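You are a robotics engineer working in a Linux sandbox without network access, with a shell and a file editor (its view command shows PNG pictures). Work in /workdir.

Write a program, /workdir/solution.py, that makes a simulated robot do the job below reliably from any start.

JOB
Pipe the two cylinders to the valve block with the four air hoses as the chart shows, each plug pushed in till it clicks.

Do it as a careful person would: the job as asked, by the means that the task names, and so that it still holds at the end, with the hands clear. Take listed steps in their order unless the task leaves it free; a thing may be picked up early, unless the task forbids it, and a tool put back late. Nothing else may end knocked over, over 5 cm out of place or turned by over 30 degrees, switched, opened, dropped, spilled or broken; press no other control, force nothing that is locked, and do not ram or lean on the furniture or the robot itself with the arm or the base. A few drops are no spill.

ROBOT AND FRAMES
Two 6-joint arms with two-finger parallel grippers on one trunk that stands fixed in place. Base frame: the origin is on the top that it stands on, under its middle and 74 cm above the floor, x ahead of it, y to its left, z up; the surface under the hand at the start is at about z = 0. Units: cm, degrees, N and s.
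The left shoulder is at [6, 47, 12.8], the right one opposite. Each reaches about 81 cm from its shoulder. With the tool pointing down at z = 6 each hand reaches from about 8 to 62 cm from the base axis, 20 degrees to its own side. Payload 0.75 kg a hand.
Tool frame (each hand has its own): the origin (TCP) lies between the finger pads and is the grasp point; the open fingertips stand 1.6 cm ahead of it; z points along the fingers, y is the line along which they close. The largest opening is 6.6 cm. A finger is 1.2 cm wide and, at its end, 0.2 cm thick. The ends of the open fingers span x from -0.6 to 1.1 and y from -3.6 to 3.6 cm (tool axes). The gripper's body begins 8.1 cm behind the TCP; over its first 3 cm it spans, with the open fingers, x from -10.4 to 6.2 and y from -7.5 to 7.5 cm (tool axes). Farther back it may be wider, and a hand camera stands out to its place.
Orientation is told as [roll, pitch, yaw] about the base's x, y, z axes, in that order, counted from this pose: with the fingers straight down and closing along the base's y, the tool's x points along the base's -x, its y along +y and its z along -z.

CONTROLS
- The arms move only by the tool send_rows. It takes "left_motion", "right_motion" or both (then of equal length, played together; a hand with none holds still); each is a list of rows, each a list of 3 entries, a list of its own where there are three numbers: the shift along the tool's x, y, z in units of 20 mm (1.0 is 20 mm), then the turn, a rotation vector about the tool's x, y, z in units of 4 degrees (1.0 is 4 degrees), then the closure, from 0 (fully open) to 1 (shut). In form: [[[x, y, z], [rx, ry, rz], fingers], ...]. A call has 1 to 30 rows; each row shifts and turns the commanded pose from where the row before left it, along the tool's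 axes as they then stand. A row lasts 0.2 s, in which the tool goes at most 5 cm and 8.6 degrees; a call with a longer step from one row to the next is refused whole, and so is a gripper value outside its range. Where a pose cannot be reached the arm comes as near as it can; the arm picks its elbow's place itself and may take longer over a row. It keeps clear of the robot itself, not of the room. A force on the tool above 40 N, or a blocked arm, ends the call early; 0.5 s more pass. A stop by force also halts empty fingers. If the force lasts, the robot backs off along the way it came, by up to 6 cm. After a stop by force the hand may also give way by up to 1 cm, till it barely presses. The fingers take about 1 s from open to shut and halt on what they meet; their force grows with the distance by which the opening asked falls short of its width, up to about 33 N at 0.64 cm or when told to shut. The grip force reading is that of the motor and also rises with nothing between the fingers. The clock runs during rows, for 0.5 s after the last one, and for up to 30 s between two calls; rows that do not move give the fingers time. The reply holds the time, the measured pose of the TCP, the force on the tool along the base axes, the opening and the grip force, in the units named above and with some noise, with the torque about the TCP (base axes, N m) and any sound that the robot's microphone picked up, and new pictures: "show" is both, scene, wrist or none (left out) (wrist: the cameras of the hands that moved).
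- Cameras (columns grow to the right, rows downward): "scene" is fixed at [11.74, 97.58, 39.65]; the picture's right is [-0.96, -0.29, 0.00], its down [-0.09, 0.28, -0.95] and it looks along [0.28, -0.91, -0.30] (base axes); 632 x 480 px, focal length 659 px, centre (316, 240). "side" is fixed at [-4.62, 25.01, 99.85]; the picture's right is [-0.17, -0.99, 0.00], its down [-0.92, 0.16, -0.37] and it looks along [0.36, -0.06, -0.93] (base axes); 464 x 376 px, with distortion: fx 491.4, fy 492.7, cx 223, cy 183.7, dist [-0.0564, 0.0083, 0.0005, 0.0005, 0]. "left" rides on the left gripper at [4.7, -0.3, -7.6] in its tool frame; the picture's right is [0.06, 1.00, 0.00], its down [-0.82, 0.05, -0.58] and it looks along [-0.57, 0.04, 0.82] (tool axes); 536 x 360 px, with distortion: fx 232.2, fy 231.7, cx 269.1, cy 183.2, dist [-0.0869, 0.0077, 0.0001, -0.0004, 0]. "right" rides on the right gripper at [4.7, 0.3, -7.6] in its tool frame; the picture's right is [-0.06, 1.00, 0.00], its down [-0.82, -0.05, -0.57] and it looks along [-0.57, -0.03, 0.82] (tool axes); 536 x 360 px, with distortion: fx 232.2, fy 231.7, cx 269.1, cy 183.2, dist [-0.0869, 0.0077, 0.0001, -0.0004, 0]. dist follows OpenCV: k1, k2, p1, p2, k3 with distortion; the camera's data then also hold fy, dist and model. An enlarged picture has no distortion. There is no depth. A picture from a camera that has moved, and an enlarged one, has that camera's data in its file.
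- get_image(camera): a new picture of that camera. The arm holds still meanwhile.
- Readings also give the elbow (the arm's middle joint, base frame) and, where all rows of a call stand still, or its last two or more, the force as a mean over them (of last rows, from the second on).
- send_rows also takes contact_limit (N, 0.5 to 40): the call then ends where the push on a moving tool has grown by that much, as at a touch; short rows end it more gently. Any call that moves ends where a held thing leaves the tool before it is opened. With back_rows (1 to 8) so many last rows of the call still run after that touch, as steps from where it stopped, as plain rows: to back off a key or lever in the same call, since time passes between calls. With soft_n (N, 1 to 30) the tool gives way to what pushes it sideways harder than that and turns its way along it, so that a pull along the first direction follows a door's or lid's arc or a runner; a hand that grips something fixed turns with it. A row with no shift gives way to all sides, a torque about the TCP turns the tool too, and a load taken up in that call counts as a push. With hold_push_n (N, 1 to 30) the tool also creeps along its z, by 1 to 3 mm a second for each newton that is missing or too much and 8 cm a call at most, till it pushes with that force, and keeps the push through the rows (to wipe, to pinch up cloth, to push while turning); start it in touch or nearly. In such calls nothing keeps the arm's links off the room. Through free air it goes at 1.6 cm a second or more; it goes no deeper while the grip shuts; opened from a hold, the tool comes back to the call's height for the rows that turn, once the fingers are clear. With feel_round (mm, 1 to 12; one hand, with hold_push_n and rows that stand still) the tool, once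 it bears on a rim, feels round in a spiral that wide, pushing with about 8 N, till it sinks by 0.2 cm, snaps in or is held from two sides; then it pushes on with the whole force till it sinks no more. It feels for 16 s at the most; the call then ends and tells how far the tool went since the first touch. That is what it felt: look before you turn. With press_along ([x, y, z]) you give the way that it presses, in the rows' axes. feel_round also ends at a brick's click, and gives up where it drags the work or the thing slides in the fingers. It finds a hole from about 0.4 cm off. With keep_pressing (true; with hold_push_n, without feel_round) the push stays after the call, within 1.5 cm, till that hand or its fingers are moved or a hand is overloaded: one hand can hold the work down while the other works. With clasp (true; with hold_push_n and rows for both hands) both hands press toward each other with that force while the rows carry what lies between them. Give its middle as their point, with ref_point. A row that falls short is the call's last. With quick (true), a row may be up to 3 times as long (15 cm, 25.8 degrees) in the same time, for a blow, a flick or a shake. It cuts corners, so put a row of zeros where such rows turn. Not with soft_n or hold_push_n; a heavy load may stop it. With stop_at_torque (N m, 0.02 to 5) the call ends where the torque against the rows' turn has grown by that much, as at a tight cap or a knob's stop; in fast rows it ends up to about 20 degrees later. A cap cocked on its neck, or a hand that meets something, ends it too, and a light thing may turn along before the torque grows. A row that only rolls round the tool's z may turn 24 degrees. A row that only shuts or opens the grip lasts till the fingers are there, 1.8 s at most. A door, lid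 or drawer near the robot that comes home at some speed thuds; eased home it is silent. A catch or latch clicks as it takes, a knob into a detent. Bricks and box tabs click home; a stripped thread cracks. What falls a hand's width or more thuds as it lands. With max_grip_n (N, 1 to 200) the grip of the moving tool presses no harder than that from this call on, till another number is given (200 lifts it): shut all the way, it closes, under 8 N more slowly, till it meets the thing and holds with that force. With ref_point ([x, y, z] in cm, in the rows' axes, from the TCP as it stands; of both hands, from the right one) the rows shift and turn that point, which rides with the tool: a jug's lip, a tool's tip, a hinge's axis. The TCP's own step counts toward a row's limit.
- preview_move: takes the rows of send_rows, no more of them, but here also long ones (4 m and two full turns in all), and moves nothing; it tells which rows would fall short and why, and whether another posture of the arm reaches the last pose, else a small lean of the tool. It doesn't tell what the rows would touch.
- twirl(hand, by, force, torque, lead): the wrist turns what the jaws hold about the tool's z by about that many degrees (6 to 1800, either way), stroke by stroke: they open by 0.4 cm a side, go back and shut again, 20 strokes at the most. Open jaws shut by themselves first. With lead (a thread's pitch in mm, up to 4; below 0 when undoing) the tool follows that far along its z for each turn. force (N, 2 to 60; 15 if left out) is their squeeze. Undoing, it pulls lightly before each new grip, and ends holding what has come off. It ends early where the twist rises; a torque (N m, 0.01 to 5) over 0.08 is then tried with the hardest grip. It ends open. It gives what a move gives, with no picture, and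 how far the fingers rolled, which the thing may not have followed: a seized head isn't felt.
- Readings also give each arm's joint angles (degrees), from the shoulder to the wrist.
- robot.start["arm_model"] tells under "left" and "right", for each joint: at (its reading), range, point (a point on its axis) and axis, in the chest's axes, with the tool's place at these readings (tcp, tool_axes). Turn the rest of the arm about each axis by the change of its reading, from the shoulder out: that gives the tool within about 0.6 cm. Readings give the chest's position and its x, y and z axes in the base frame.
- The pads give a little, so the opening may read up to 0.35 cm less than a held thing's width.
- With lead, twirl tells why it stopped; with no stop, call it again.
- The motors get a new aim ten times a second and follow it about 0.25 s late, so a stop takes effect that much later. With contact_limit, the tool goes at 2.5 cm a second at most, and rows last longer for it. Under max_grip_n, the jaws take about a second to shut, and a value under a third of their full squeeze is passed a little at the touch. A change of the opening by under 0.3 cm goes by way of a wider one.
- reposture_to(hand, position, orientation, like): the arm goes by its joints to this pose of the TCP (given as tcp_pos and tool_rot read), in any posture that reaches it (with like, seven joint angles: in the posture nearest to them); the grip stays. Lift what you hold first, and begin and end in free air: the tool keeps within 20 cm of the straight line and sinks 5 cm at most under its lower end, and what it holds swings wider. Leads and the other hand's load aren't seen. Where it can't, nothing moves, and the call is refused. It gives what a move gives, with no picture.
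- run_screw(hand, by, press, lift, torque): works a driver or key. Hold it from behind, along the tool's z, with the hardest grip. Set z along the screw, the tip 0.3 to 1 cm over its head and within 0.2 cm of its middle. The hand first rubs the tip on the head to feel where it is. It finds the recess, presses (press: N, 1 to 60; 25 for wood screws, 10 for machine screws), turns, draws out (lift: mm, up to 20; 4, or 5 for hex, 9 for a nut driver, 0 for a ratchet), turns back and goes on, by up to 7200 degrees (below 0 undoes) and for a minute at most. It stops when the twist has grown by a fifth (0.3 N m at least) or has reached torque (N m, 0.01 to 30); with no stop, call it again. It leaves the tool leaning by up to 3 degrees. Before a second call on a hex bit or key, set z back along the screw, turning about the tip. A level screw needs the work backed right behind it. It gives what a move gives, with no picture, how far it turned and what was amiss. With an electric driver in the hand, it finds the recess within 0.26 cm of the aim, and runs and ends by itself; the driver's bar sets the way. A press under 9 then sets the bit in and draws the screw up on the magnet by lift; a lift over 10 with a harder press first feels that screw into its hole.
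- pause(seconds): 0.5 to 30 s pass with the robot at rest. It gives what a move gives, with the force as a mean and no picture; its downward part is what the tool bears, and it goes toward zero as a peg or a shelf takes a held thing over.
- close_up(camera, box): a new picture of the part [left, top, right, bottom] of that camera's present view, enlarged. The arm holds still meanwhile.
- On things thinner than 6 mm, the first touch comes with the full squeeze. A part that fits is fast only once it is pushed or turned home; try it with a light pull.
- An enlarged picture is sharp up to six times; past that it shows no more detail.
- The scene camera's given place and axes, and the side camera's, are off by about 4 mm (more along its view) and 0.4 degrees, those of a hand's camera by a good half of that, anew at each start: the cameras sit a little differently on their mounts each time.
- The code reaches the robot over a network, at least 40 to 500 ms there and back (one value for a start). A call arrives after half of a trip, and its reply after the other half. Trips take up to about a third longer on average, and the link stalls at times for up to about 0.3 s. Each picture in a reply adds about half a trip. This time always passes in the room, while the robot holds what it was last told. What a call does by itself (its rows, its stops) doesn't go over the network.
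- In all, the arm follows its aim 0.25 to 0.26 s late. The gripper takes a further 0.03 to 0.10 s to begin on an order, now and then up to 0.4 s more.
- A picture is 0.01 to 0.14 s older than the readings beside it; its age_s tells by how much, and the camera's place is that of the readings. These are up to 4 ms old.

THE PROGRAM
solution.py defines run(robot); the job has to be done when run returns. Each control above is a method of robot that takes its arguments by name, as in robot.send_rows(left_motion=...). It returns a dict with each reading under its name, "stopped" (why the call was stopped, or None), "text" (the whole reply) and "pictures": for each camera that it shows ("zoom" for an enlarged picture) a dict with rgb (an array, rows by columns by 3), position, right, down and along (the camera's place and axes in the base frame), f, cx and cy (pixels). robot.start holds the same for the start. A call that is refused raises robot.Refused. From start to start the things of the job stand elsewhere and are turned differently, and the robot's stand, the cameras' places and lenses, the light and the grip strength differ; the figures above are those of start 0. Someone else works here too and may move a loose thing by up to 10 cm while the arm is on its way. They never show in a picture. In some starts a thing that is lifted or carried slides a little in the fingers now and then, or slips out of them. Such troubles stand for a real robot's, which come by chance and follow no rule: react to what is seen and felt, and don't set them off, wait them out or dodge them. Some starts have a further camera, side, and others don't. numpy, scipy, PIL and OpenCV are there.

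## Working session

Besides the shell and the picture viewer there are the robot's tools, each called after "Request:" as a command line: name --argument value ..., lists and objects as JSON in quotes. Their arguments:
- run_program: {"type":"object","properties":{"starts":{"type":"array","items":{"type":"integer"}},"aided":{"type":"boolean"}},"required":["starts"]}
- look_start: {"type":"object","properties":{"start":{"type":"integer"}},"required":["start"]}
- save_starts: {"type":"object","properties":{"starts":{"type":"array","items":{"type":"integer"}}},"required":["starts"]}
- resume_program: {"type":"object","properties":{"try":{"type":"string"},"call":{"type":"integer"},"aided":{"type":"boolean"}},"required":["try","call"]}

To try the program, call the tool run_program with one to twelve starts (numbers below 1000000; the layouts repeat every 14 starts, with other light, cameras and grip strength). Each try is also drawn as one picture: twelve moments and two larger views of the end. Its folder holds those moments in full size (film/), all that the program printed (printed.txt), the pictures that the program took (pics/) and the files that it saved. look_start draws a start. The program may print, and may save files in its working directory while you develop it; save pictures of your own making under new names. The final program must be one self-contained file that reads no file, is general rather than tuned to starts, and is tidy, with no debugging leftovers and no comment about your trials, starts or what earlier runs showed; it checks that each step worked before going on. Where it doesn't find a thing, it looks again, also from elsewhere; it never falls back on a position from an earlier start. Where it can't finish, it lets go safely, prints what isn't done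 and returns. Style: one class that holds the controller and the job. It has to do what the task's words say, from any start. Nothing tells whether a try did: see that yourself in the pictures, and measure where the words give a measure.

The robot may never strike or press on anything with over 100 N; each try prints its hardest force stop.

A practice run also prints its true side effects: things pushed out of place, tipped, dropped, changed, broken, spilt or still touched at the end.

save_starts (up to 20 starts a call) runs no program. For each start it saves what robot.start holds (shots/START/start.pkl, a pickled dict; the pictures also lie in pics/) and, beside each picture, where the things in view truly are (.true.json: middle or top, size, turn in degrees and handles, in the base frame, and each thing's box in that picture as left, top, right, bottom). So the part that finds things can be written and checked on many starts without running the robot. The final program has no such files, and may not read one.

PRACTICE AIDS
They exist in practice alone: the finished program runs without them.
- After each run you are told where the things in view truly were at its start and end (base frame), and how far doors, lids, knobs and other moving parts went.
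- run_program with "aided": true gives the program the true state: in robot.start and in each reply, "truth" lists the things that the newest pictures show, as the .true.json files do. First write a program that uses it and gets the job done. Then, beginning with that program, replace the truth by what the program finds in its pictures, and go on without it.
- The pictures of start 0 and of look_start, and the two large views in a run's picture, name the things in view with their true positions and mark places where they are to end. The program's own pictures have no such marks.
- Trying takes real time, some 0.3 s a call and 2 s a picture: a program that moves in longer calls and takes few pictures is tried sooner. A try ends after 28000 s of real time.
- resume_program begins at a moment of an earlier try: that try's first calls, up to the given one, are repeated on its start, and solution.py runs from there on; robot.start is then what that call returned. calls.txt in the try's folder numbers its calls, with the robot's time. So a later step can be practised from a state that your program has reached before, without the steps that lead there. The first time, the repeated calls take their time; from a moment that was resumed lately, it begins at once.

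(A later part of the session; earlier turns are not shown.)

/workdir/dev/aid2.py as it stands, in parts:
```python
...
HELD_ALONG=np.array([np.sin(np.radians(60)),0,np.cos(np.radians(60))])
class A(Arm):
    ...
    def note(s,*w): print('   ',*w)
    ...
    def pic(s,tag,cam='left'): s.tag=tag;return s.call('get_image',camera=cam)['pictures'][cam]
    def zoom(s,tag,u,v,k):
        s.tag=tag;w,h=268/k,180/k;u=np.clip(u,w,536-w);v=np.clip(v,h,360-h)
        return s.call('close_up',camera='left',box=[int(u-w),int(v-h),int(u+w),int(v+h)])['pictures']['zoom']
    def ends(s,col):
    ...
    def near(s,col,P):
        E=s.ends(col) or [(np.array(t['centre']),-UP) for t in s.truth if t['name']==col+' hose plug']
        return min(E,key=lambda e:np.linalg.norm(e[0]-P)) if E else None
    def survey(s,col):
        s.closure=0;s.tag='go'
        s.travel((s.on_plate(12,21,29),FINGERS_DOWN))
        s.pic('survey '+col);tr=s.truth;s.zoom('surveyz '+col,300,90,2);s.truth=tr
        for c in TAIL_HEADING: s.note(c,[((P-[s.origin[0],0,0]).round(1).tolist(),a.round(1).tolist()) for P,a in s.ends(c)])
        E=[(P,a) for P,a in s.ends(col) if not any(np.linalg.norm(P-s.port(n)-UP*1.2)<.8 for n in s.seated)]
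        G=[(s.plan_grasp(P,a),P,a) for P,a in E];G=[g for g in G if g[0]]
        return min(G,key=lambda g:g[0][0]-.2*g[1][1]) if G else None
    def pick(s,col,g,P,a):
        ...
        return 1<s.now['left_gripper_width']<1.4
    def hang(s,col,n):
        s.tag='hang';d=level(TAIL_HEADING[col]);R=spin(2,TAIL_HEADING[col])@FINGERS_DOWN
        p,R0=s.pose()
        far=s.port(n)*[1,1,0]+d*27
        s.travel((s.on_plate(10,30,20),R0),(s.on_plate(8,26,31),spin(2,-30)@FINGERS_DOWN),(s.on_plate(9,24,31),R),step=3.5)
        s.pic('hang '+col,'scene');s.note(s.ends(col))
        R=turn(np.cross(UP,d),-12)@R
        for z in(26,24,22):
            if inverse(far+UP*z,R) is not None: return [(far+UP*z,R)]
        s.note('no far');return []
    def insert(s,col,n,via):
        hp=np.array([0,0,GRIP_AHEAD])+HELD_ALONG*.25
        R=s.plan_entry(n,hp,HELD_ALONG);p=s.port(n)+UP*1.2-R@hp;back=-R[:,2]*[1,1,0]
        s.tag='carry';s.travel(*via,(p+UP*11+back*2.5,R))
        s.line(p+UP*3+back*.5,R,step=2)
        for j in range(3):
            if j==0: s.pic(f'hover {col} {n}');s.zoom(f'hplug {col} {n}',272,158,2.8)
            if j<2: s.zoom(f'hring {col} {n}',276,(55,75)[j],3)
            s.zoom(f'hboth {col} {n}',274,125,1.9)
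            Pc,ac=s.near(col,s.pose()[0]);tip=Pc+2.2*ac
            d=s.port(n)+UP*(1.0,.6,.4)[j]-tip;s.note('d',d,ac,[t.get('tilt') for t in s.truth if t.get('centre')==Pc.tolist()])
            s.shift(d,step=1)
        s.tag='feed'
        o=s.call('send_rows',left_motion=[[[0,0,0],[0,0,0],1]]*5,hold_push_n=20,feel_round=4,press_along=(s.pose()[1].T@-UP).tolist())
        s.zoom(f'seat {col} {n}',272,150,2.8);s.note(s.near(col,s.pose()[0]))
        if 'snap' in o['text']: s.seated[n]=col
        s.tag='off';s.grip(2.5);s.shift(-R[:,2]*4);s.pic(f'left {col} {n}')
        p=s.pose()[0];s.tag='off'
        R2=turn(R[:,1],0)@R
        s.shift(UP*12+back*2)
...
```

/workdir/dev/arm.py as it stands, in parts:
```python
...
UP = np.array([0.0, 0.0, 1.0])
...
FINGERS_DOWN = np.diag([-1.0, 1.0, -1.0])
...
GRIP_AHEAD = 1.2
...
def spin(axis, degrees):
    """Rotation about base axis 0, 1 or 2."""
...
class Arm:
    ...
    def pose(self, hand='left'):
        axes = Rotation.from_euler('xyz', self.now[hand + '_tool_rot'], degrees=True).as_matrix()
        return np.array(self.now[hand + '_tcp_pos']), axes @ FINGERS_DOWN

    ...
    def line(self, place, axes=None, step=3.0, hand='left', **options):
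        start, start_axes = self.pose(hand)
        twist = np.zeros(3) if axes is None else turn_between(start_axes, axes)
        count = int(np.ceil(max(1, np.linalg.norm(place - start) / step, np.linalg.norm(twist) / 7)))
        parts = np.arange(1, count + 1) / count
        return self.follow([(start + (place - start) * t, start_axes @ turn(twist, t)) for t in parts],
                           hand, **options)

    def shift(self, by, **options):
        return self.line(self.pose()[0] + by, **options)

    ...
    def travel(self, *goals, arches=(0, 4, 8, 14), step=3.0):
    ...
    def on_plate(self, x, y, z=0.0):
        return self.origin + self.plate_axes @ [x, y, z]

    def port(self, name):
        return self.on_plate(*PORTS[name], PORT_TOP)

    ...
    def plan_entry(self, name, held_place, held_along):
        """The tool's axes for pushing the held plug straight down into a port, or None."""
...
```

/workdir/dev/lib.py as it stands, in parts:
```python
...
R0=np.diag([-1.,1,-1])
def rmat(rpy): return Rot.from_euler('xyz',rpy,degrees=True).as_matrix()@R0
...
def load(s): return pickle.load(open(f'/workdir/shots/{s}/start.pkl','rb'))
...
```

View /workdir/runs/008_start13/film.png

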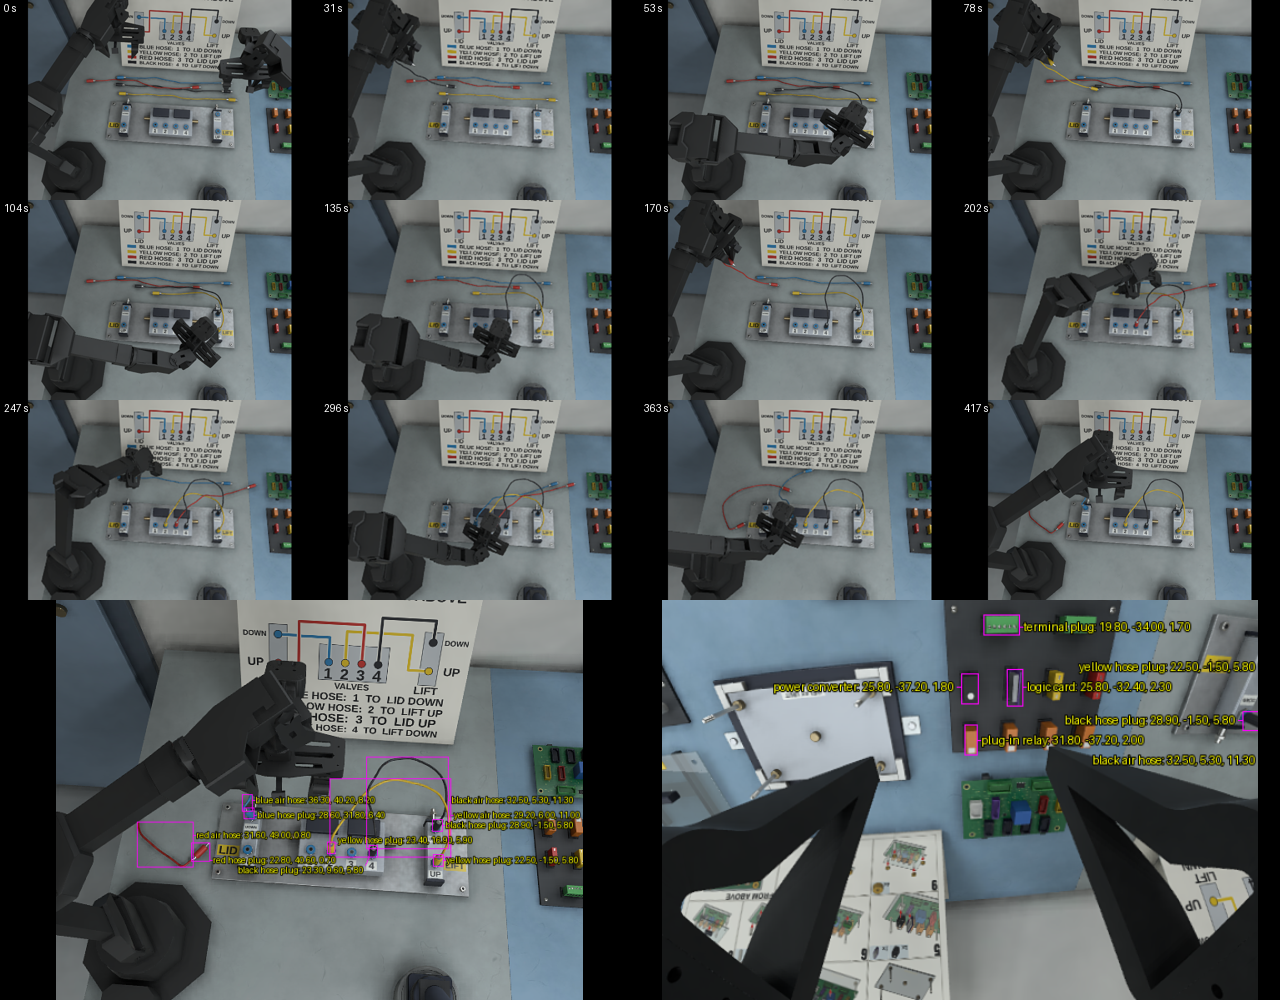

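```bash
cd /workdir; grep -vE " (go|carry|off|pre[0-9]|hboth|after) |leg|entry" runs/008_start13/printed.txt | sed 's/array//g' | cut -c1-170 | grep -vE "^[0-9]+ (down|hang)" | head -120
```

```text
O [23.3 15.   0. ]
1  3.3 [37.1, 31.39, 27.38] [0.4, 0.5, -0.1] F [2.1, -0.7, 1.1] w 6.59  
2  5.7 [21.71, 17.31, 29.87] [0.3, -0.3, -0.2] F [-2.5, 3.9, -3.4] w 6.59  
    black [([16.7, 36.0, 0.7], [0.0, 1.0, 0.0]), ([16.7, -6.0, 0.7], [0.0, -1.0, 0.0])]
    yellow [([13.0, 34.2, 0.6], [0.0, 1.0, 0.0]), ([13.3, -7.7, 0.6], [0.0, -1.0, 0.0])]
    red [([17.5, 47.7, 0.6], [-0.1, 1.0, 0.0]), ([17.7, 6.2, 0.6], [0.2, -1.0, 0.0])]
    blue [([19.9, 35.9, 0.6], [-0.1, 1.0, 0.0]), ([20.2, -6.0, 0.6], [0.0, -1.0, 0.0])]
== pick black [40.  36.   0.7] [0. 1. 0.] 0.0 0
    (([39.6, 36.1,  6.7]), ([0., 1., 0.]))
    [(([31.8, 39.4, 30.5]), ([-0.3 , -0.81, -0.51])), (([39.3, 31.1,  1.1]), ([ 0.11, -0.9 , -0.42]))]
    d [-0.3 -0.6 -1.6] [ 0.  0. -1.] [1]
    d [-0.31 -0.4   0.1 ] [ 0.05  0.   -1.  ] [1]
    d [ 0.1  0.  -0.4] [ 0.  0. -1.] [1]
33 feed 48.2 [27.28, -1.54, 6.12] [2.0, -61.7, -32.3] F [-0.3, 1.2, 1.7] w 1.18 stopped in row 5 (left hand): it sank and bears again, or is held from ['the left tool wen
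    (([28.9, -1.6,  5.8]), ([-0.05,  0.  , -1.  ]))
    black [([5.6, -1.5, 5.8], [-0.0, 0.0, -1.0]), ([15.0, 28.4, 0.7], [-0.1, 1.0, 0.0])]
    yellow [([13.0, 34.2, 0.6], [0.0, 1.0, 0.0]), ([13.3, -7.7, 0.6], [0.0, -1.0, 0.0])]
    red [([17.4, 47.7, 0.7], [-0.1, 1.0, 0.0]), ([17.6, 5.9, 0.7], [0.0, -1.0, 0.0])]
    blue [([19.9, 35.9, 0.6], [-0.1, 1.0, 0.0]), ([20.2, -6.0, 0.6], [0.0, -1.0, 0.0])]
== pick yellow [36.3 34.2  0.6] [0. 1. 0.] 2.2935018372356017 22
    (([36.1, 34.5,  6.8]), ([-0.41,  0.91,  0.05]))
    [(([31.8, 39.2, 30.4]), ([-0.41, -0.76, -0.51])), (([38.4, 29.8,  1.1]), ([ 0.  , -0.91, -0.41]))]
    d [-0.5 -0.7 -1.2] [ 0.  0. -1.] [0]
    d [-0.21 -0.4  -0.  ] [ 0.05  0.   -1.  ] [0]
    d [ 0.2  0.1 -0.3] [ 0.  0. -1.] [0]
68 feed 98.3 [20.89, -1.14, 6.27] [0.1, -63.0, -45.2] F [-0.2, 0.3, 1.1] w 1.16 stopped in row 5 (left hand): it sank and bears again, or is held from ['the left tool wen
    (([22.5, -1.5,  5.8]), ([ 0.,  0., -1.]))
    black [([5.6, -1.5, 5.8], [-0.0, 0.0, -1.0]), ([16.5, 28.6, 0.7], [-0.0, 1.0, 0.0])]
    yellow [([-0.8, -1.5, 5.8], [0.0, 0.0, -1.0]), ([14.0, 21.4, 0.7], [-0.0, 1.0, 0.0])]
    red [([17.4, 47.7, 0.7], [-0.1, 1.0, 0.0]), ([17.6, 5.9, 0.7], [0.0, -1.0, 0.0])]
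    blue [([19.9, 35.9, 0.6], [-0.1, 1.0, 0.0]), ([20.2, -6.0, 0.6], [0.0, -1.0, 0.0])]
== pick black [39.8 28.6  0.7] [-0.05  1.    0.  ] 0.0 0
    (([39.6, 28.8,  6.8]), ([-0.05,  1.  ,  0.  ]))
    d [-0.2  -0.39 -2.2 ] [ 0.   -0.05 -1.  ] [2]
    d [-0.1   0.01 -0.4 ] [ 0.   -0.05 -1.  ] [2]
    d [ 0.    0.01 -0.3 ] [ 0.   -0.05 -1.  ] [2]
101 feed 139.5 [21.68, 9.6, 6.02] [-2.7, -62.2, -22.9] F [-1.9, 1.6, 0.8] w 1.18 stopped in row 5 (left hand): it sank and bears again, or is held from ['the left tool we
    (([23.3,  9.6,  5.8]), ([ 0.,  0., -1.]))
    black [([5.6, -1.5, 5.8], [-0.1, 0.1, -1.0]), ([0.0, 9.6, 5.8], [0.0, 0.0, -1.0])]
    yellow [([-0.8, -1.5, 5.8], [0.0, 0.0, -1.0]), ([14.0, 21.4, 0.7], [-0.0, 1.0, 0.0])]
    red [([17.4, 47.7, 0.7], [-0.1, 1.0, 0.0]), ([17.6, 5.9, 0.7], [0.0, -1.0, 0.0])]
    blue [([19.9, 35.9, 0.6], [-0.1, 1.0, 0.0]), ([20.2, -6.0, 0.6], [0.0, -1.0, 0.0])]
== pick red [40.7 47.7  0.7] [-0.15  0.99  0.  ] 0.0 0
    (([40.3, 47.8,  6.8]), ([-0.16,  0.99,  0.  ]))
    [(([31.9, 39.2, 30.5]), ([-0.41, -0.76, -0.51])), (([40.2, 30.1,  1.1]), ([ 0.1 , -0.91, -0.4 ]))]
    d [-0.1 -0.5 -1.4] [ 0.  0. -1.] [1]
    d [-0.1 -0.3 -0.3] [ 0.  0. -1.] [1]
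    d [ 0.  -0.1 -0.1] [ 0.  0. -1.] [1]
136 feed 186.7 [21.93, 13.0, 6.49] [1.9, -61.2, -26.6] F [-0.9, 0.3, 1.5] w 1.18 stopped in row 5 (left hand): it sank and bears again, or is held from ['the left tool we
    (([23.6, 13. ,  6.2]), ([-0.16,  0.05, -0.99]))
    black [([5.6, -1.5, 5.8], [-0.1, 0.1, -1.0]), ([0.0, 9.6, 5.8], [0.0, 0.0, -1.0])]
    yellow [([-0.8, -1.5, 5.8], [0.0, 0.0, -1.0]), ([14.0, 21.4, 0.7], [-0.1, 1.0, 0.0])]
    red [([0.2, 13.1, 6.2], [-0.1, 0.0, -1.0]), ([20.1, -15.8, 0.7], [0.2, -1.0, 0.0])]
    blue [([19.9, 35.9, 0.6], [-0.1, 1.0, 0.0]), ([20.2, -6.0, 0.6], [0.0, -1.0, 0.0])]
== pick yellow [37.3 21.4  0.7] [-0.1   0.99  0.  ] 0.0 0
    (([37.2, 21.8,  6.6]), ([-0.1,  1. ,  0. ]))
    d [-0.2 -0.4 -2. ] [ 0.  0. -1.] [2]
    d [-0.1 -0.1 -0.3] [ 0.  0. -1.] [2]
    d [ 0.    0.12 -0.2 ] [ 0.   -0.05 -1.  ] [2]
169 feed 228.3 [21.71, 16.84, 5.9] [-1.4, -62.7, -24.5] F [0.6, -0.3, 0.8] w 1.17 stopped in row 5 (left hand): it sank and bears again, or is held from ['the left tool w
    (([23.3, 16.8,  5.8]), ([-0.05,  0.  , -1.  ]))
    black [([5.6, -1.5, 5.8], [-0.1, 0.1, -1.0]), ([0.0, 9.6, 5.8], [0.0, 0.0, -1.0])]
    yellow [([-0.8, -1.5, 5.8], [-0.0, 0.0, -1.0]), ([0.0, 16.8, 5.8], [-0.0, 0.0, -1.0])]
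    red [([0.1, 13.1, 6.2], [-0.1, 0.0, -1.0]), ([19.8, -15.8, 0.7], [0.4, -0.9, 0.0])]
    blue [([19.9, 35.9, 0.6], [-0.1, 1.0, 0.0]), ([20.2, -6.0, 0.6], [0.0, -1.0, 0.0])]
== pick blue [43.2 35.9  0.6] [-0.1   0.99  0.  ] 0.96 0
    (([42.9, 36.2,  6.6]), ([-0.1 ,  0.99,  0.  ]))
    [(([31.7, 39.3, 30.2]), ([-0.36, -0.81, -0.46])), (([40.8, 29.5,  1.1]), ([ 0.15, -0.9 , -0.4 ]))]
    d [-0.4 -0.5 -1.5] [ 0.  0. -1.] [1]
    d [ 0.  -0.1 -0.5] [ 0.  0. -1.] [1]
    d [ 0.   0.  -0.1] [ 0.  0. -1.] [1]
204 feed 275.7 [21.88, 20.32, 5.87] [1.0, -62.3, -25.5] F [-1.1, 0.3, 1.6] w 1.19 stopped in row 5 (left hand): it sank and bears again, or is held from ['the left tool w
    (([23.8, 20.2,  6.2]), ([-0.2 ,  0.1 , -0.97]))
    black [([5.6, -1.5, 5.8], [-0.1, 0.1, -1.0]), ([0.0, 9.6, 5.8], [0.0, 0.0, -1.0])]
    yellow [([-0.8, -1.5, 5.8], [-0.0, 0.0, -1.0]), ([0.0, 16.8, 5.8], [0.0, 0.0, -1.0])]
    red [([0.1, 13.1, 6.2], [-0.1, 0.0, -1.0]), ([19.8, -15.8, 0.7], [0.4, -0.9, 0.0])]
    blue [([0.3, 20.3, 6.3], [-0.1, 0.0, -1.0]), ([20.1, -8.7, 0.7], [0.4, -0.9, 0.0])]
== pick red [23.4 13.1  6.2] [-0.1   0.05 -0.99] 2.3769407481643885 0
    (([23.7, 14.3, 11.8]), ([ 0.16, -0.05, -0.99]))
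    [(([32.2, 39.3, 30.5]), ([-0.31, -0.62, -0.72])), (([38. , 22.3,  1.7]), ([-0.05, -0.63, -0.78]))]
    d [-0.55 -0.39 -2.22] [-0.02 -0.14 -0.99] [17]
    d [-0.3  -0.15 -0.41] [ 0.05 -0.07 -1.  ] [17]
    d [-0.    0.2  -0.21] [ 0.05 -0.09 -0.99] [17]
241 feed 338.3 [22.66, 31.57, 5.73] [-3.1, -62.0, -112.3] F [-0.8, 1.8, 3.0] w 1.19 stopped in row 5 (left hand): it sank and bears again, or is held from ['the left tool
    (([23. , 31.4,  6.2]), ([-0.19, -0.43, -0.88]))
    black [([5.6, -1.5, 5.8], [-0.1, 0.1, -1.0]), ([0.0, 9.6, 5.8], [0.0, 0.0, -1.0])]
    yellow [([-0.8, -1.5, 5.8], [-0.0, 0.1, -1.0]), ([0.1, 16.9, 5.9], [-0.1, -0.1, -1.0])]
    red [([-0.4, 40.5, 0.7], [0.5, -0.9, 0.0]), ([17.2, 27.3, 0.7], [-0.4, -0.9, -0.1])]
    blue [([0.2, 20.3, 6.3], [-0.1, 0.0, -1.0]), ([23.2, 17.1, 0.7], [0.0, -1.0, 0.0])]
== pick blue [23.5 20.3  6.3] [-0.1   0.05 -0.99] 0.0 0
    (([23.5, 21.5, 12.2]), ([ 0.16, -0.1 , -0.98]))
    [(([32.1, 39.3, 30.9]), ([-0.25, -0.71, -0.66])), (([43.4, 31.1,  1. ]), ([ 0.45, -0.84, -0.3 ]))]
    d [-0.31 -0.26 -2.3 ] [-0.04 -0.29 -0.96] [17]
    d [-0.21 -0.06 -0.5 ] [-0.04 -0.29 -0.96] [17]
    d [-0.01  0.02 -0.19] [-0.04 -0.28 -0.96] [17]
278 feed 406.3 [28.55, 32.37, 5.77] [1.5, -61.5, -96.2] F [4.6, -0.8, 4.7] w 1.2  ['the left tool went since the first touch: [-0.18, -0.09, -0.']
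    (([28.8, 31.8,  6.3]), ([ 0.05, -0.1 , -0.99]))
DONE {'LIFT DOWN': 'black', 'LIFT UP': 'yellow', '4': 'black', '2': 'yellow'}
```

```bash
cd /workdir/dev; cat > a.py <<'E'
from lib import *
for run in('008_start13','007_start7'):
    L=pickle.load(open(f'/workdir/runs/{run}/log.pkl','rb'))
    for i,o in enumerate(L):
        if o['tag'].startswith(('feed','fed')):
            b=[x for x in L[:i] if x['call']=='send_rows'][-1]
            ex=[l[-24:] for l in o['text'].split('\n') if l.startswith(('heard','the left tool went','left_mean'))]
            print(i+1,round(o['time']-b['time'],1),np.array(o['left_tcp_pos'])-b['left_tcp_pos'],np.degrees(Rot.from_matrix(rmat(o['left_tool_rot'])@rmat(b['left_tool_rot']).T).as_rotvec()),b['left_ft_force'],ex)
E
python a.py; sed -n 130,138p ../runs/008_start13/calls.txt | cut -c1-200
```

```text
33 3.8 [ 0.12 -0.04 -1.54] [-0.72 -1.79  0.11] [-0.6, 3.0, 0.6] ['force: [-2.5, 6.1, 9.04]', 'uch: [0.04, 0.01, -0.95]', 'heard: snap']
68 6.7 [ 0.17  0.13 -1.64] [-2.45 -1.92  0.48] [-0.1, 1.4, 1.4] ['rce: [-0.28, 1.62, 8.56]', 'uch: [0.11, 0.35, -0.99]', 'heard: snap']
101 4.1 [-0.01 -0.05 -1.44] [-0.7  -1.66 -0.2 ] [0.4, 0.0, 1.4] ['rce: [-2.25, 3.77, 9.66]', 'ch: [0.05, -0.05, -0.69]', 'heard: snap']
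136 3.4 [ 0.25 -0.18 -1.13] [-0.4  -1.59  0.31] [-0.2, 2.9, 1.1] ['rce: [-2.04, 5.71, 9.34]', 'ch: [0.21, -0.07, -0.57]']
169 5.3 [ 0.    0.   -1.64] [-0.73 -1.97 -0.34] [1.4, -0.3, 1.9] ['rce: [-1.64, 2.55, 9.88]', 'ch: [0.06, -0.02, -0.78]', 'heard: snap']
204 4.4 [ 0.45 -0.09 -1.84] [-0.81 -2.38  0.33] [0.6, 0.4, 2.3] ['ce: [-0.29, 3.24, 12.58]', 'uch: [0.33, 0.01, -1.12]']
241 13.1 [ 0.43 -0.39 -1.32] [-0.71  2.1  -0.08] [0.8, -0.5, 2.0] ['rce: [-0.51, 1.73, 9.64]', 'uch: [0.44, -0.5, -0.72]']
278 17.8 [-0.12 -0.04 -1.1 ] [-1.03 -0.09  5.54] [1.1, 0.5, 1.9] ['orce: [0.03, 0.83, 9.81]', 'h: [-0.18, -0.09, -0.23]']
24 7.6 [ 0.02  0.01 -1.42] [-0.56 -1.21 -0.45] [-0.5, 0.3, 1.7] ['rce: [-1.56, 2.69, 8.93]', 'ch: [-0.02, 0.03, -0.58]', 'heard: snap']
51 8.0 [-0.01 -0.27 -1.14] [-0.13 -1.2   0.05] [-0.7, 3.0, 0.7] ['orce: [0.03, 1.51, 8.58]', 'uch: [0.0, -0.06, -0.58]']
90 8.1 [ 0.1  -0.27 -0.31] [-1.   -0.93 -1.03] [1.7, -8.5, -1.3] ['ce: [-0.86, -1.66, 8.96]', 'h: [-0.01, -0.17, -0.23]']
117 4.1 [ 0.13 -0.1  -1.51] [ 0.35 -1.   -0.19] [-0.5, 1.0, 1.4] ['rce: [-2.02, 2.42, 8.59]', 'ch: [0.04, -0.03, -0.59]', 'heard: snap']
144 9.6 [ 0.32  0.04 -1.52] [-2.87 -2.5  -0.24] [-2.2, -0.3, 0.7] ['e: [-1.46, -0.72, 10.53]', 'ouch: [0.03, 0.07, -1.0]', 'heard: snap']
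171 11.8 [ 0.11 -0.08 -1.49] [ 0.01 -0.8  -1.  ] [0.1, -0.7, 0.5] ['rce: [-0.19, 1.43, 9.42]', 'ouch: [0.1, -0.03, -0.6]', 'heard: snap']
198 3.6 [ 0.56 -0.6  -0.57] [-3.21 -1.03  0.28] [-2.3, -1.3, -2.8] ['orce: [-1.91, 0.93, 5.2]', 'ch: [0.15, -0.28, -0.71]']
225 17.7 [-0.21  0.01 -1.33] [-1.21 -1.45 -1.77] [-0.2, 1.4, 3.0] ['rce: [-0.63, 0.94, 9.46]', 'ch: [-0.28, 0.16, -0.55]']
130 180.0 s send_rows
131 180.3 s close_up
132 180.7 s close_up
133 181.9 s send_rows
134 182.1 s close_up
135 183.3 s send_rows
136 186.7 s send_rows
137 187.0 s close_up
138 188.3 s send_rows
```

```bash
cd /workdir; cat > solution.py <<'E'
import sys; sys.path.insert(0,'/workdir/dev')
from aid2 import *
class X(A):
    def st(s,col):
        s.zoom('t',274,125,1.9);return s.near(col,s.pose()[0])
    def align(s,col,n,off):
        for j in range(3):
            Pc,ac=s.st(col);d=s.port(n)+[*off,.4]-(Pc+2.2*ac)
            if j and np.hypot(*d[:2])<.08: break
            s.shift(d,step=1)
        print('  aligned',off,d,ac)
    def push(s):
        p0,R=s.pose()
        for k in range(12):
            p=s.pose()[0];o=s.line(np.array([p0[0],p0[1],p[2]-.25]),R)
            print('    ',s.pose()[0]-p0,o['left_ft_force'],'snap' in o['text'])
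            if 'snap' in o['text'] or o['left_ft_force'][2]>22: break
    def call(s,name,**k):
        o=Arm.call(s,name,**k);o['tag']=s.tag;o['call']=name;s.log.append(o)
        if o.get('truth') and o.get('pictures'): s.truth=o['truth']
        return o
    def run(s):
        s.origin=np.array([23.3,15,0]);s.closure=1;col,n='red','3'
        for off in[(0,0),(.15,0),(-.15,0),(.25,0),(-.25,0),(0,.2),(0,-.2),(-.35,0),(0,.3)]:
            s.align(col,n,off);p0=s.pose()[0]
            o=s.shift(-UP*1.6,step=.2,contact_limit=3.5)
            print('  ->',s.pose()[0]-p0,o['left_ft_force'],(o['stopped'] or '')[:40],s.st(col))
            s.line(p0+UP*.2,step=1)
        s.align(col,n,(0,0));s.push();print(s.st(col))
        for k in range(8):
            o=s.shift(UP*.3);print('  pull',s.pose()[0],o['left_ft_force'],[l for l in o['text'].split('\n') if 'heard' in l])
            if 'pop' in o['text']: break
        print(s.st(col))
def run(robot):
    c=X(robot)
    try: c.run()
    finally: pickle.dump(c.log,open('log.pkl','wb'))
E
```

```text
(no output)
```

Request:
resume_program --try "008_start13" --call 135 --aided true

```text
start 13: the program ran to its end; ended at 304 s after 110 calls; force stops 0; side effects: none; picture: runs/009_start13/film.png
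truly, at the start (base frame, cm): blue air hose middle [43.4, 15.0, 0.3]; blue hose plug middle [43.2, 35.9, 0.6], turned -175.0 degrees; blue hose plug middle [43.5, -6.0, 0.6], turned 1.0 degrees; yellow air hose middle [36.5, 13.3, 0.3]; yellow hose plug middle [36.3, 34.2, 0.6], turned 0.0 degrees; yellow hose plug middle [36.6, -7.7, 0.6], turned -180.0 degrees; red air hose middle [41.1, 26.9, 0.4]; red hose plug middle [40.8, 47.7, 0.6], turned -172.0 degrees; red hose plug middle [41.0, 6.2, 0.6], turned 7.0 degrees; black air hose middle [40.0, 15.0, 0.3]; black hose plug middle [40.0, 36.0, 0.7], turned -180.0 degrees; black hose plug middle [40.0, -6.0, 0.7], turned 1.0 degrees; red fuse middle [25.8, -22.8, 1.9], turned -90.0 degrees; plug-in relay middle [31.8, -22.8, 2.0], turned -90.0 degrees; air line chart middle [58.2, 15.0, 13.3], turned -90.0 degrees; yellow fuse middle [25.8, -27.6, 1.9], turned -90.0 degrees
truly, at the end (base frame, cm): blue air hose middle [43.4, 15.0, 0.3]; blue hose plug middle [43.2, 35.9, 0.6], turned -175.0 degrees; blue hose plug middle [43.5, -6.0, 0.6], turned 1.0 degrees; yellow air hose middle [33.9, 4.5, 4.2]; yellow hose plug middle [20.8, -2.4, 5.6], turned 24.0 degrees; yellow hose plug middle [35.6, 20.9, 0.7], turned 25.0 degrees; red air hose middle [41.4, 26.8, 0.3]; red hose plug middle [40.7, 47.7, 0.7], turned 8.0 degrees; red hose plug middle [40.9, 5.9, 0.7], turned -180.0 degrees; black air hose middle [37.3, 9.7, 4.3]; black hose plug middle [29.0, -1.6, 5.9], turned -28.0 degrees; black hose plug middle [40.0, 28.8, 0.6], turned -1.0 degrees; power converter middle [25.8, -37.2, 1.8], turned -90.0 degrees; logic card middle [25.8, -32.4, 2.3], turned -90.0 degrees; plug-in relay middle [31.8, -37.2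, 2.0], turned -90.0 degrees; terminal plug middle [19.8, -34.0, 1.7], turned -90.0 degrees
1.,  0.]))
  aligned (-0.15, 0) [-17.75   9.5    4.3 ] [ 0. -1.  0.]
  -> [ 0.    0.   -0.92] [-5.3, -2.7, -0.7] stopped in row 5 (left hand): the force  (array([40.9,  5.9,  0.7]), array([ 0., -1.,  0.]))
  aligned (0.25, 0) [-17.35   9.5    4.3 ] [ 0. -1.  0.]
  -> [-0.03  0.02 -1.58] [-5.7, -1.4, -0.8] stopped in row 3 (left hand): the force  (array([40.9,  5.9,  0.7]), array([ 0., -1.,  0.]))
  aligned (-0.25, 0) [-17.85   9.5    4.3 ] [ 0. -1.  0.]
  -> [-0.03  0.04 -0.36] [1.0, -0.8, -0.8] stopped in row 2 (left hand): the force  (array([40.9,  5.9,  0.7]), array([ 0., -1.,  0.]))
  aligned (0, 0.2) [-17.6   9.7   4.3] [ 0. -1.  0.]
  -> [-0.04  0.01  0.3 ] [-4.7, -1.8, -0.8] stopped in row 2 (left hand): the force  (array([40.9,  5.9,  0.7]), array([ 0., -1.,  0.]))
  aligned (0, -0.2) [-17.6   9.3   4.3] [ 0. -1.  0.]
  -> [ 0.03  0.05 -1.02] [2.7, 0.4, -1.9] stopped in row 3 (left hand): the force  (array([40.9,  5.9,  0.7]), array([ 0., -1.,  0.]))
  aligned (-0.35, 0) [-17.95   9.5    4.3 ] [ 0. -1.  0.]
  -> [-0.03  0.   -1.3 ] [1.6, 0.5, -0.7] stopped in row 7 (left hand): the force  (array([40.9,  5.9,  0.7]), array([ 0., -1.,  0.]))
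  aligned (0, 0.3) [-17.6   9.8   4.3] [ 0. -1.  0.]
  -> [-0.01  0.02 -0.37] [3.0, 2.3, -0.7] stopped in row 2 (left hand): the force  (array([40.9,  5.9,  0.7]), array([ 0., -1.,  0.]))
  aligned (0, 0) [-17.6   9.5   4.3] [ 0. -1.  0.]
     [-0.08 -0.02 -0.4 ] [-9.5, -3.9, -0.2] False
     [-0.05  0.03 -0.68] [-4.1, -2.6, -2.5] False
     [-0.06  0.08 -0.72] [-7.4, -3.3, -0.4] False
     [-0.08  0.06 -0.9 ] [-9.4, -3.7, 0.4] False
     [ 0.05 -0.03 -1.53] [-10.0, -4.0, -0.5] False
     [ 0.02 -0.06 -1.41] [1.2, 1.3, -1.5] False
     [ 0.02 -0.03 -1.94] [-10.4, -4.8, 0.4] False
     [-0.03 -0.04 -1.92] [2.2, 0.8, -1.2] False
     [ 0.01  0.07 -2.2 ] [-8.9, -3.8, 0.7] False
     [ 0.    0.05 -2.19] [-8.2, -3.2, 1.8] False
     [ 0.01  0.02 -2.18] [-4.8, -3.0, 0.8] False
     [ 0.02 -0.08 -2.04] [8.7, 4.4, -1.4] False
(array([40.9,  5.9,  0.7]), array([ 0., -1.,  0.]))
  pull [-31.31  13.41  16.03] [8.1, 3.2, -1.3] []
  pull [-31.27  13.41  16.08] [1.2, 1.6, -0.9] []
  pull [-31.24  13.45  16.66] [6.2, 3.8, -0.7] []
  pull [-31.3   13.39  17.16] [8.2, 3.8, -0.5] []
  pull [-31.26  13.41  17.19] [2.8, 0.9, -0.3] []
  pull [-31.2   13.41  17.41] [5.4, 2.1, -1.0] []
  pull [-31.26  13.42  18.  ] [7.3, 3.3, -0.5] []
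  pull [-31.23  13.45  18.19] [6.8, 2.7, -1.5] []
(array([40.9,  5.9,  0.7]), array([ 0., -1.,  0.]))
```

```bash
cd /workdir; ls runs | tail -1; head -22 runs/009*/printed.txt | sed 's/array//g' | cut -c1-200
```

```text
009_start13
  aligned (0, 0) [-17.07 -36.68   4.3 ] [-0.15  0.99  0.  ]
  -> [-0.05 -0.06 -1.6 ] [1.0, 0.8, 1.2] stopped in row 6 (left hand): the force  (([40.9,  5.9,  0.7]), ([ 0., -1.,  0.]))
  aligned (0.15, 0) [-17.45   9.5    4.3 ] [ 0. -1.  0.]
  -> [-0.21 -0.06 -1.08] [0.3, 0.1, 0.7] stopped in row 4 (left hand): the force  (([40.9,  5.9,  0.7]), ([ 0., -1.,  0.]))
  aligned (-0.15, 0) [-17.75   9.5    4.3 ] [ 0. -1.  0.]
  -> [ 0.    0.   -0.92] [-5.3, -2.7, -0.7] stopped in row 5 (left hand): the force  (([40.9,  5.9,  0.7]), ([ 0., -1.,  0.]))
  aligned (0.25, 0) [-17.35   9.5    4.3 ] [ 0. -1.  0.]
  -> [-0.03  0.02 -1.58] [-5.7, -1.4, -0.8] stopped in row 3 (left hand): the force  (([40.9,  5.9,  0.7]), ([ 0., -1.,  0.]))
  aligned (-0.25, 0) [-17.85   9.5    4.3 ] [ 0. -1.  0.]
  -> [-0.03  0.04 -0.36] [1.0, -0.8, -0.8] stopped in row 2 (left hand): the force  (([40.9,  5.9,  0.7]), ([ 0., -1.,  0.]))
  aligned (0, 0.2) [-17.6   9.7   4.3] [ 0. -1.  0.]
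  -> [-0.04  0.01  0.3 ] [-4.7, -1.8, -0.8] stopped in row 2 (left hand): the force  (([40.9,  5.9,  0.7]), ([ 0., -1.,  0.]))
  aligned (0, -0.2) [-17.6   9.3   4.3] [ 0. -1.  0.]
  -> [ 0.03  0.05 -1.02] [2.7, 0.4, -1.9] stopped in row 3 (left hand): the force  (([40.9,  5.9,  0.7]), ([ 0., -1.,  0.]))
  aligned (-0.35, 0) [-17.95   9.5    4.3 ] [ 0. -1.  0.]
  -> [-0.03  0.   -1.3 ] [1.6, 0.5, -0.7] stopped in row 7 (left hand): the force  (([40.9,  5.9,  0.7]), ([ 0., -1.,  0.]))
  aligned (0, 0.3) [-17.6   9.8   4.3] [ 0. -1.  0.]
  -> [-0.01  0.02 -0.37] [3.0, 2.3, -0.7] stopped in row 2 (left hand): the force  (([40.9,  5.9,  0.7]), ([ 0., -1.,  0.]))
  aligned (0, 0) [-17.6   9.5   4.3] [ 0. -1.  0.]
     [-0.08 -0.02 -0.4 ] [-9.5, -3.9, -0.2] False
     [-0.05  0.03 -0.68] [-4.1, -2.6, -2.5] False
     [-0.06  0.08 -0.72] [-7.4, -3.3, -0.4] False
```

```bash
cd /workdir
python - <<'E'
import re
s=open('dev/aid2.py').read()
a=s.index("    def hang(");b=s.index("    def insert(")
s=s[:a]+'''    def hang(s,col,n):
        s.tag='hang';p,R0=s.pose()
        def tool(yaw,tilt): return spin(2,yaw)@spin(1,-tilt)@FINGERS_DOWN
        H=s.on_plate(13,27,37)
        s.travel((s.on_plate(12,30,20),R0),(s.on_plate(9,29,37),tool(-20,15)),(H,tool(55,15)),step=3.5)
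        s.pic('hang '+col,'scene');s.note(s.ends(col))
        W=H+(s.port(n)-H)*.4;W[2]=22
        return [(W,tool(40,20))]
'''+s[b:]
s=s.replace("(p+UP*11+back*2.5,R))","(p+UP*(7 if via else 11)+back*2.5,R))")
open('dev/aid2.py','w').write(s)
s=open('solution.py').read()
s=s.replace("            if j and np","            assert np.linalg.norm(d)<4\n            if j and np")
s=s.replace("s.origin=np.array([23.3,15,0]);s.closure=1;col,n='red','3'","""s.origin=np.array([23.3,15,0]);col,n='red','3'
        s.line(np.array([25,-40,25.]),FINGERS_DOWN,hand='right')
        s.pick(col,*s.survey(col));via=s.hang(col,n)
        hp=np.array([0,0,GRIP_AHEAD])+HELD_ALONG*.25
        R=s.plan_entry(n,hp,HELD_ALONG);p=s.port(n)+UP*1.2-R@hp;back=-R[:,2]*[1,1,0]
        s.travel(*via,(p+UP*7+back*2.5,R));s.line(p+UP*3+back*.5,R,step=2);s.pic('x','scene');print(s.ends(col))""")
open('solution.py','w').write(s)
E
cd dev; for n in 1 7 13; do python fake.py $n | grep -E "leg -|leg [01]\.|UNRE|JUMP|NO |no far|cpu|Error" | cut -c1-150 | head; done
```

```text
cpu 5.005797386169434
JUMP [ 64.   46.7  16.3   0.2 117.9  63.8] [ 62.91  32.08  42.93   0.07 105.86  62.64]
cpu 4.9251391887664795
cpu 4.6236793994903564
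```

Request:
run_program --starts '[13]' --aided true

```text
start 13: the program ran to its end; ended at 126 s after 126 calls; force stops 0; side effects: al red hose a is still touched; picture: runs/010_start13/film.png
truly, at the start (base frame, cm): blue air hose middle [43.4, 15.0, 0.3]; blue hose plug middle [43.2, 35.9, 0.6], turned -175.0 degrees; blue hose plug middle [43.5, -6.0, 0.6], turned 1.0 degrees; yellow air hose middle [36.5, 13.3, 0.3]; yellow hose plug middle [36.3, 34.2, 0.6], turned 0.0 degrees; yellow hose plug middle [36.6, -7.7, 0.6], turned -180.0 degrees; red air hose middle [41.1, 26.9, 0.4]; red hose plug middle [40.8, 47.7, 0.6], turned -172.0 degrees; red hose plug middle [41.0, 6.2, 0.6], turned 7.0 degrees; black air hose middle [40.0, 15.0, 0.3]; black hose plug middle [40.0, 36.0, 0.7], turned -180.0 degrees; black hose plug middle [40.0, -6.0, 0.7], turned 1.0 degrees; red fuse middle [25.8, -22.8, 1.9], turned -90.0 degrees; plug-in relay middle [31.8, -22.8, 2.0], turned -90.0 degrees; air line chart middle [58.2, 15.0, 13.3], turned -90.0 degrees; yellow fuse middle [25.8, -27.6, 1.9], turned -90.0 degrees
truly, at the end (base frame, cm): blue air hose middle [43.4, 15.0, 0.3]; blue hose plug middle [43.2, 35.9, 0.7], turned -176.0 degrees; blue hose plug middle [43.5, -6.0, 0.7], turned 1.0 degrees; yellow air hose middle [36.5, 13.3, 0.3]; yellow hose plug middle [36.3, 34.2, 0.6], turned 0.0 degrees; yellow hose plug middle [36.6, -7.7, 0.6], turned -180.0 degrees; red air hose middle [30.6, 24.0, 6.0]; red hose plug middle [23.1, 13.3, 6.2], turned -39.0 degrees; red hose plug middle [32.2, 42.8, 0.7], turned 114.0 degrees; black air hose middle [40.0, 15.0, 0.3]; black hose plug middle [40.0, 36.0, 0.7], turned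 -180.0 degrees; black hose plug middle [40.0, -6.0, 0.7], turned 1.0 degrees; power converter middle [25.8, -37.2, 1.8], turned -90.0 degrees; logic card middle [25.8, -32.4, 2.3], turned -90.0 degrees; plug-in relay middle [31.8, -37.2, 2.0], turned -90.0 degrees; terminal plug middle [19.8, -34.0, 1.7], turned -90.0 degrees
12.6,  6.8]), array([ 0.  ,  0.04, -1.  ]))
  aligned (-0.15, 0) [ 0.05 -0.19 -0.  ] [ 0.    0.04 -1.  ]
  -> [ 0.15 -0.11 -0.57] [-1.5, 2.6, 0.2] stopped in row 7 (left hand): the force  (array([23.3, 13.2,  6.7]), array([ 0.  ,  0.04, -1.  ]))
  aligned (0.25, 0) [-0.05  0.12 -0.21] [ 0.    0.08 -1.  ]
  -> [-0.02 -0.22 -0.66] [0.8, -2.5, -0.3] stopped in row 8 (left hand): the force  (array([23.6, 12.6,  6.8]), array([ 0.  ,  0.04, -1.  ]))
  aligned (-0.25, 0) [-0.05 -0.09 -0.  ] [ 0.    0.04 -1.  ]
  -> [ 0.   -0.24 -0.52] [0.6, -1.9, 1.1] stopped in row 8 (left hand): the force  (array([23. , 12.9,  6.7]), array([ 0.  ,  0.04, -1.  ]))
  aligned (0, 0.2) [ 0.   -0.09 -0.  ] [ 0.    0.04 -1.  ]
  -> [ 0.04 -0.17 -0.48] [0.4, -1.3, -1.7] stopped in row 8 (left hand): the force  (array([23.3, 13.2,  6.7]), array([ 0.  ,  0.04, -1.  ]))
  aligned (0, -0.2) [ 0.    0.01 -0.1 ] [ 0.    0.04 -1.  ]
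  -> [-0.01 -0.21 -0.6 ] [-0.2, 1.5, 0.9] stopped in row 6 (left hand): the force  (array([23.3, 12.7,  6.8]), array([ 0.  ,  0.04, -1.  ]))
  aligned (-0.35, 0) [ 0.14  0.01 -0.1 ] [-0.04  0.04 -1.  ]
  -> [ 0.15 -0.06 -0.57] [0.1, -1.6, 0.6] stopped in row 8 (left hand): the force  (array([23.1, 13. ,  6.7]), array([ 0.  ,  0.04, -1.  ]))
  aligned (0, 0.3) [ 0.    0.11 -0.  ] [ 0.    0.04 -1.  ]
  -> [ 0.01 -0.12 -0.65] [-0.2, -0.1, -0.3] stopped in row 8 (left hand): the force  (array([23.3, 13.1,  6.6]), array([-0.04,  0.04, -1.  ]))
  aligned (0, 0) [-0.11 -0.38 -0.01] [-0.04  0.08 -1.  ]
     [ 0.   -0.03 -0.18] [0.1, 2.6, 1.3] False
     [-0.01 -0.13 -0.34] [0.1, 1.4, 1.1] False
     [ 0.01 -0.17 -0.53] [-0.5, 0.3, 0.8] False
     [ 0.01 -0.13 -0.66] [-0.5, -1.2, 1.9] False
     [-0.01 -0.08 -0.74] [-0.5, -1.2, 4.4] False
     [-0.06 -0.02 -1.02] [-1.9, 1.6, 7.4] False
     [-0.07 -0.02 -1.1 ] [-3.0, 4.0, 9.8] False
     [-0.05 -0.03 -1.18] [-5.7, 5.2, 12.0] False
     [ 0.04 -0.02 -1.26] [-5.1, 5.5, 13.6] False
     [ 0.04 -0.04 -1.51] [-3.2, 4.6, 14.0] True
(array([23.5, 13.1,  6. ]), array([-0.16,  0.05, -0.99]))
  pull [21.87 13.06  6.23] [-2.8, 2.4, 10.9] []
  pull [21.88 13.06  6.24] [0.4, -3.3, 3.7] []
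  pull [21.88 13.06  6.25] [1.6, -5.3, -0.4] []
  pull [21.86 13.07  6.27] [3.4, -8.3, -4.2] []
  pull [21.78 13.14  6.31] [4.0, -11.5, -9.8] []
  pull [21.7  13.17  6.37] [4.0, -11.0, -11.3] []
  pull [21.53 13.22  6.49] [2.9, -10.3, -12.7] []
  pull [21.4  13.28  6.73] [1.9, -9.1, -13.5] []
(array([23.1, 13.3,  6.2]), array([ 0.1 ,  0.  , -0.99]))
```

```bash
cd /workdir; head -24 runs/010*/printed.txt | sed 's/array//g' | cut -c1-200
```

```text
    leg 17.3 [ 21.  -8.  87.  -0. 101.  21.]
    black [([16.7, 36.0, 0.7], [0.0, 1.0, 0.0]), ([16.7, -6.0, 0.7], [0.0, -1.0, 0.0])]
    yellow [([13.0, 34.2, 0.6], [0.0, 1.0, 0.0]), ([13.3, -7.7, 0.6], [0.0, -1.0, 0.0])]
    red [([17.5, 47.7, 0.6], [-0.1, 1.0, 0.0]), ([17.7, 6.2, 0.6], [0.2, -1.0, 0.0])]
    blue [([19.9, 35.9, 0.6], [-0.1, 1.0, 0.0]), ([20.2, -6.0, 0.6], [0.0, -1.0, 0.0])]
== pick red [40.8 47.7  0.6] [-0.15  0.99  0.  ] 0.0 0
    leg 7.4 [ 15.  12. 109. -28.  75. -55.]
    (([40.8, 47.8,  6.7]), ([-0.16,  0.99,  0.  ]))
    leg 6.1 [ 21.  -4. 105. -26.  95. -59.]
    leg 11.6 [  3. -21.  85.   4. 102. -15.]
    leg 11.4 [ 19.  -8.  72. -15. 111.  68.]
    [(([35.7, 42.3, 36.5]), ([-0.41, -0.56, -0.72])), (([39.3, 54.5,  2.7]), ([ 0.  ,  0.15, -0.99]))]
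    entry 3 (0.0, -25)
    leg 13.5 [ 46. -13. 108. -20.  84.  88.]
    leg 8.4 [ 93.  -7. 137. -78.  55. 121.]
[(([23.6, 13.7,  9.2]), ([ 0.  ,  0.04, -1.  ])), (([32.5, 42.8,  0.8]), ([ 0.1 ,  0.99, -0.1 ]))]
  aligned (0, 0) [ 0.1 -0.1  0.2] [ 0.  0. -1.]
  -> [ 0.02 -0.08 -0.45] [0.4, 1.3, 0.2] stopped in row 6 (left hand): the force  (([23.3, 13.2,  6.6]), ([ 0.04,  0.04, -1.  ]))
  aligned (0.15, 0) [-0.14  0.11 -0.3 ] [ 0.04  0.04 -1.  ]
  -> [ 0.   -0.3  -0.74] [-0.7, -1.2, -0.1] stopped in row 8 (left hand): the force  (([23.4, 12.6,  6.8]), ([ 0.  ,  0.04, -1.  ]))
  aligned (-0.15, 0) [ 0.05 -0.19 -0.  ] [ 0.    0.04 -1.  ]
  -> [ 0.15 -0.11 -0.57] [-1.5, 2.6, 0.2] stopped in row 7 (left hand): the force  (([23.3, 13.2,  6.7]), ([ 0.  ,  0.04, -1.  ]))
  aligned (0.25, 0) [-0.05  0.12 -0.21] [ 0.    0.08 -1.  ]
  -> [-0.02 -0.22 -0.66] [0.8, -2.5, -0.3] stopped in row 8 (left hand): the force  (([23.6, 12.6,  6.8]), ([ 0.  ,  0.04, -1.  ]))
```

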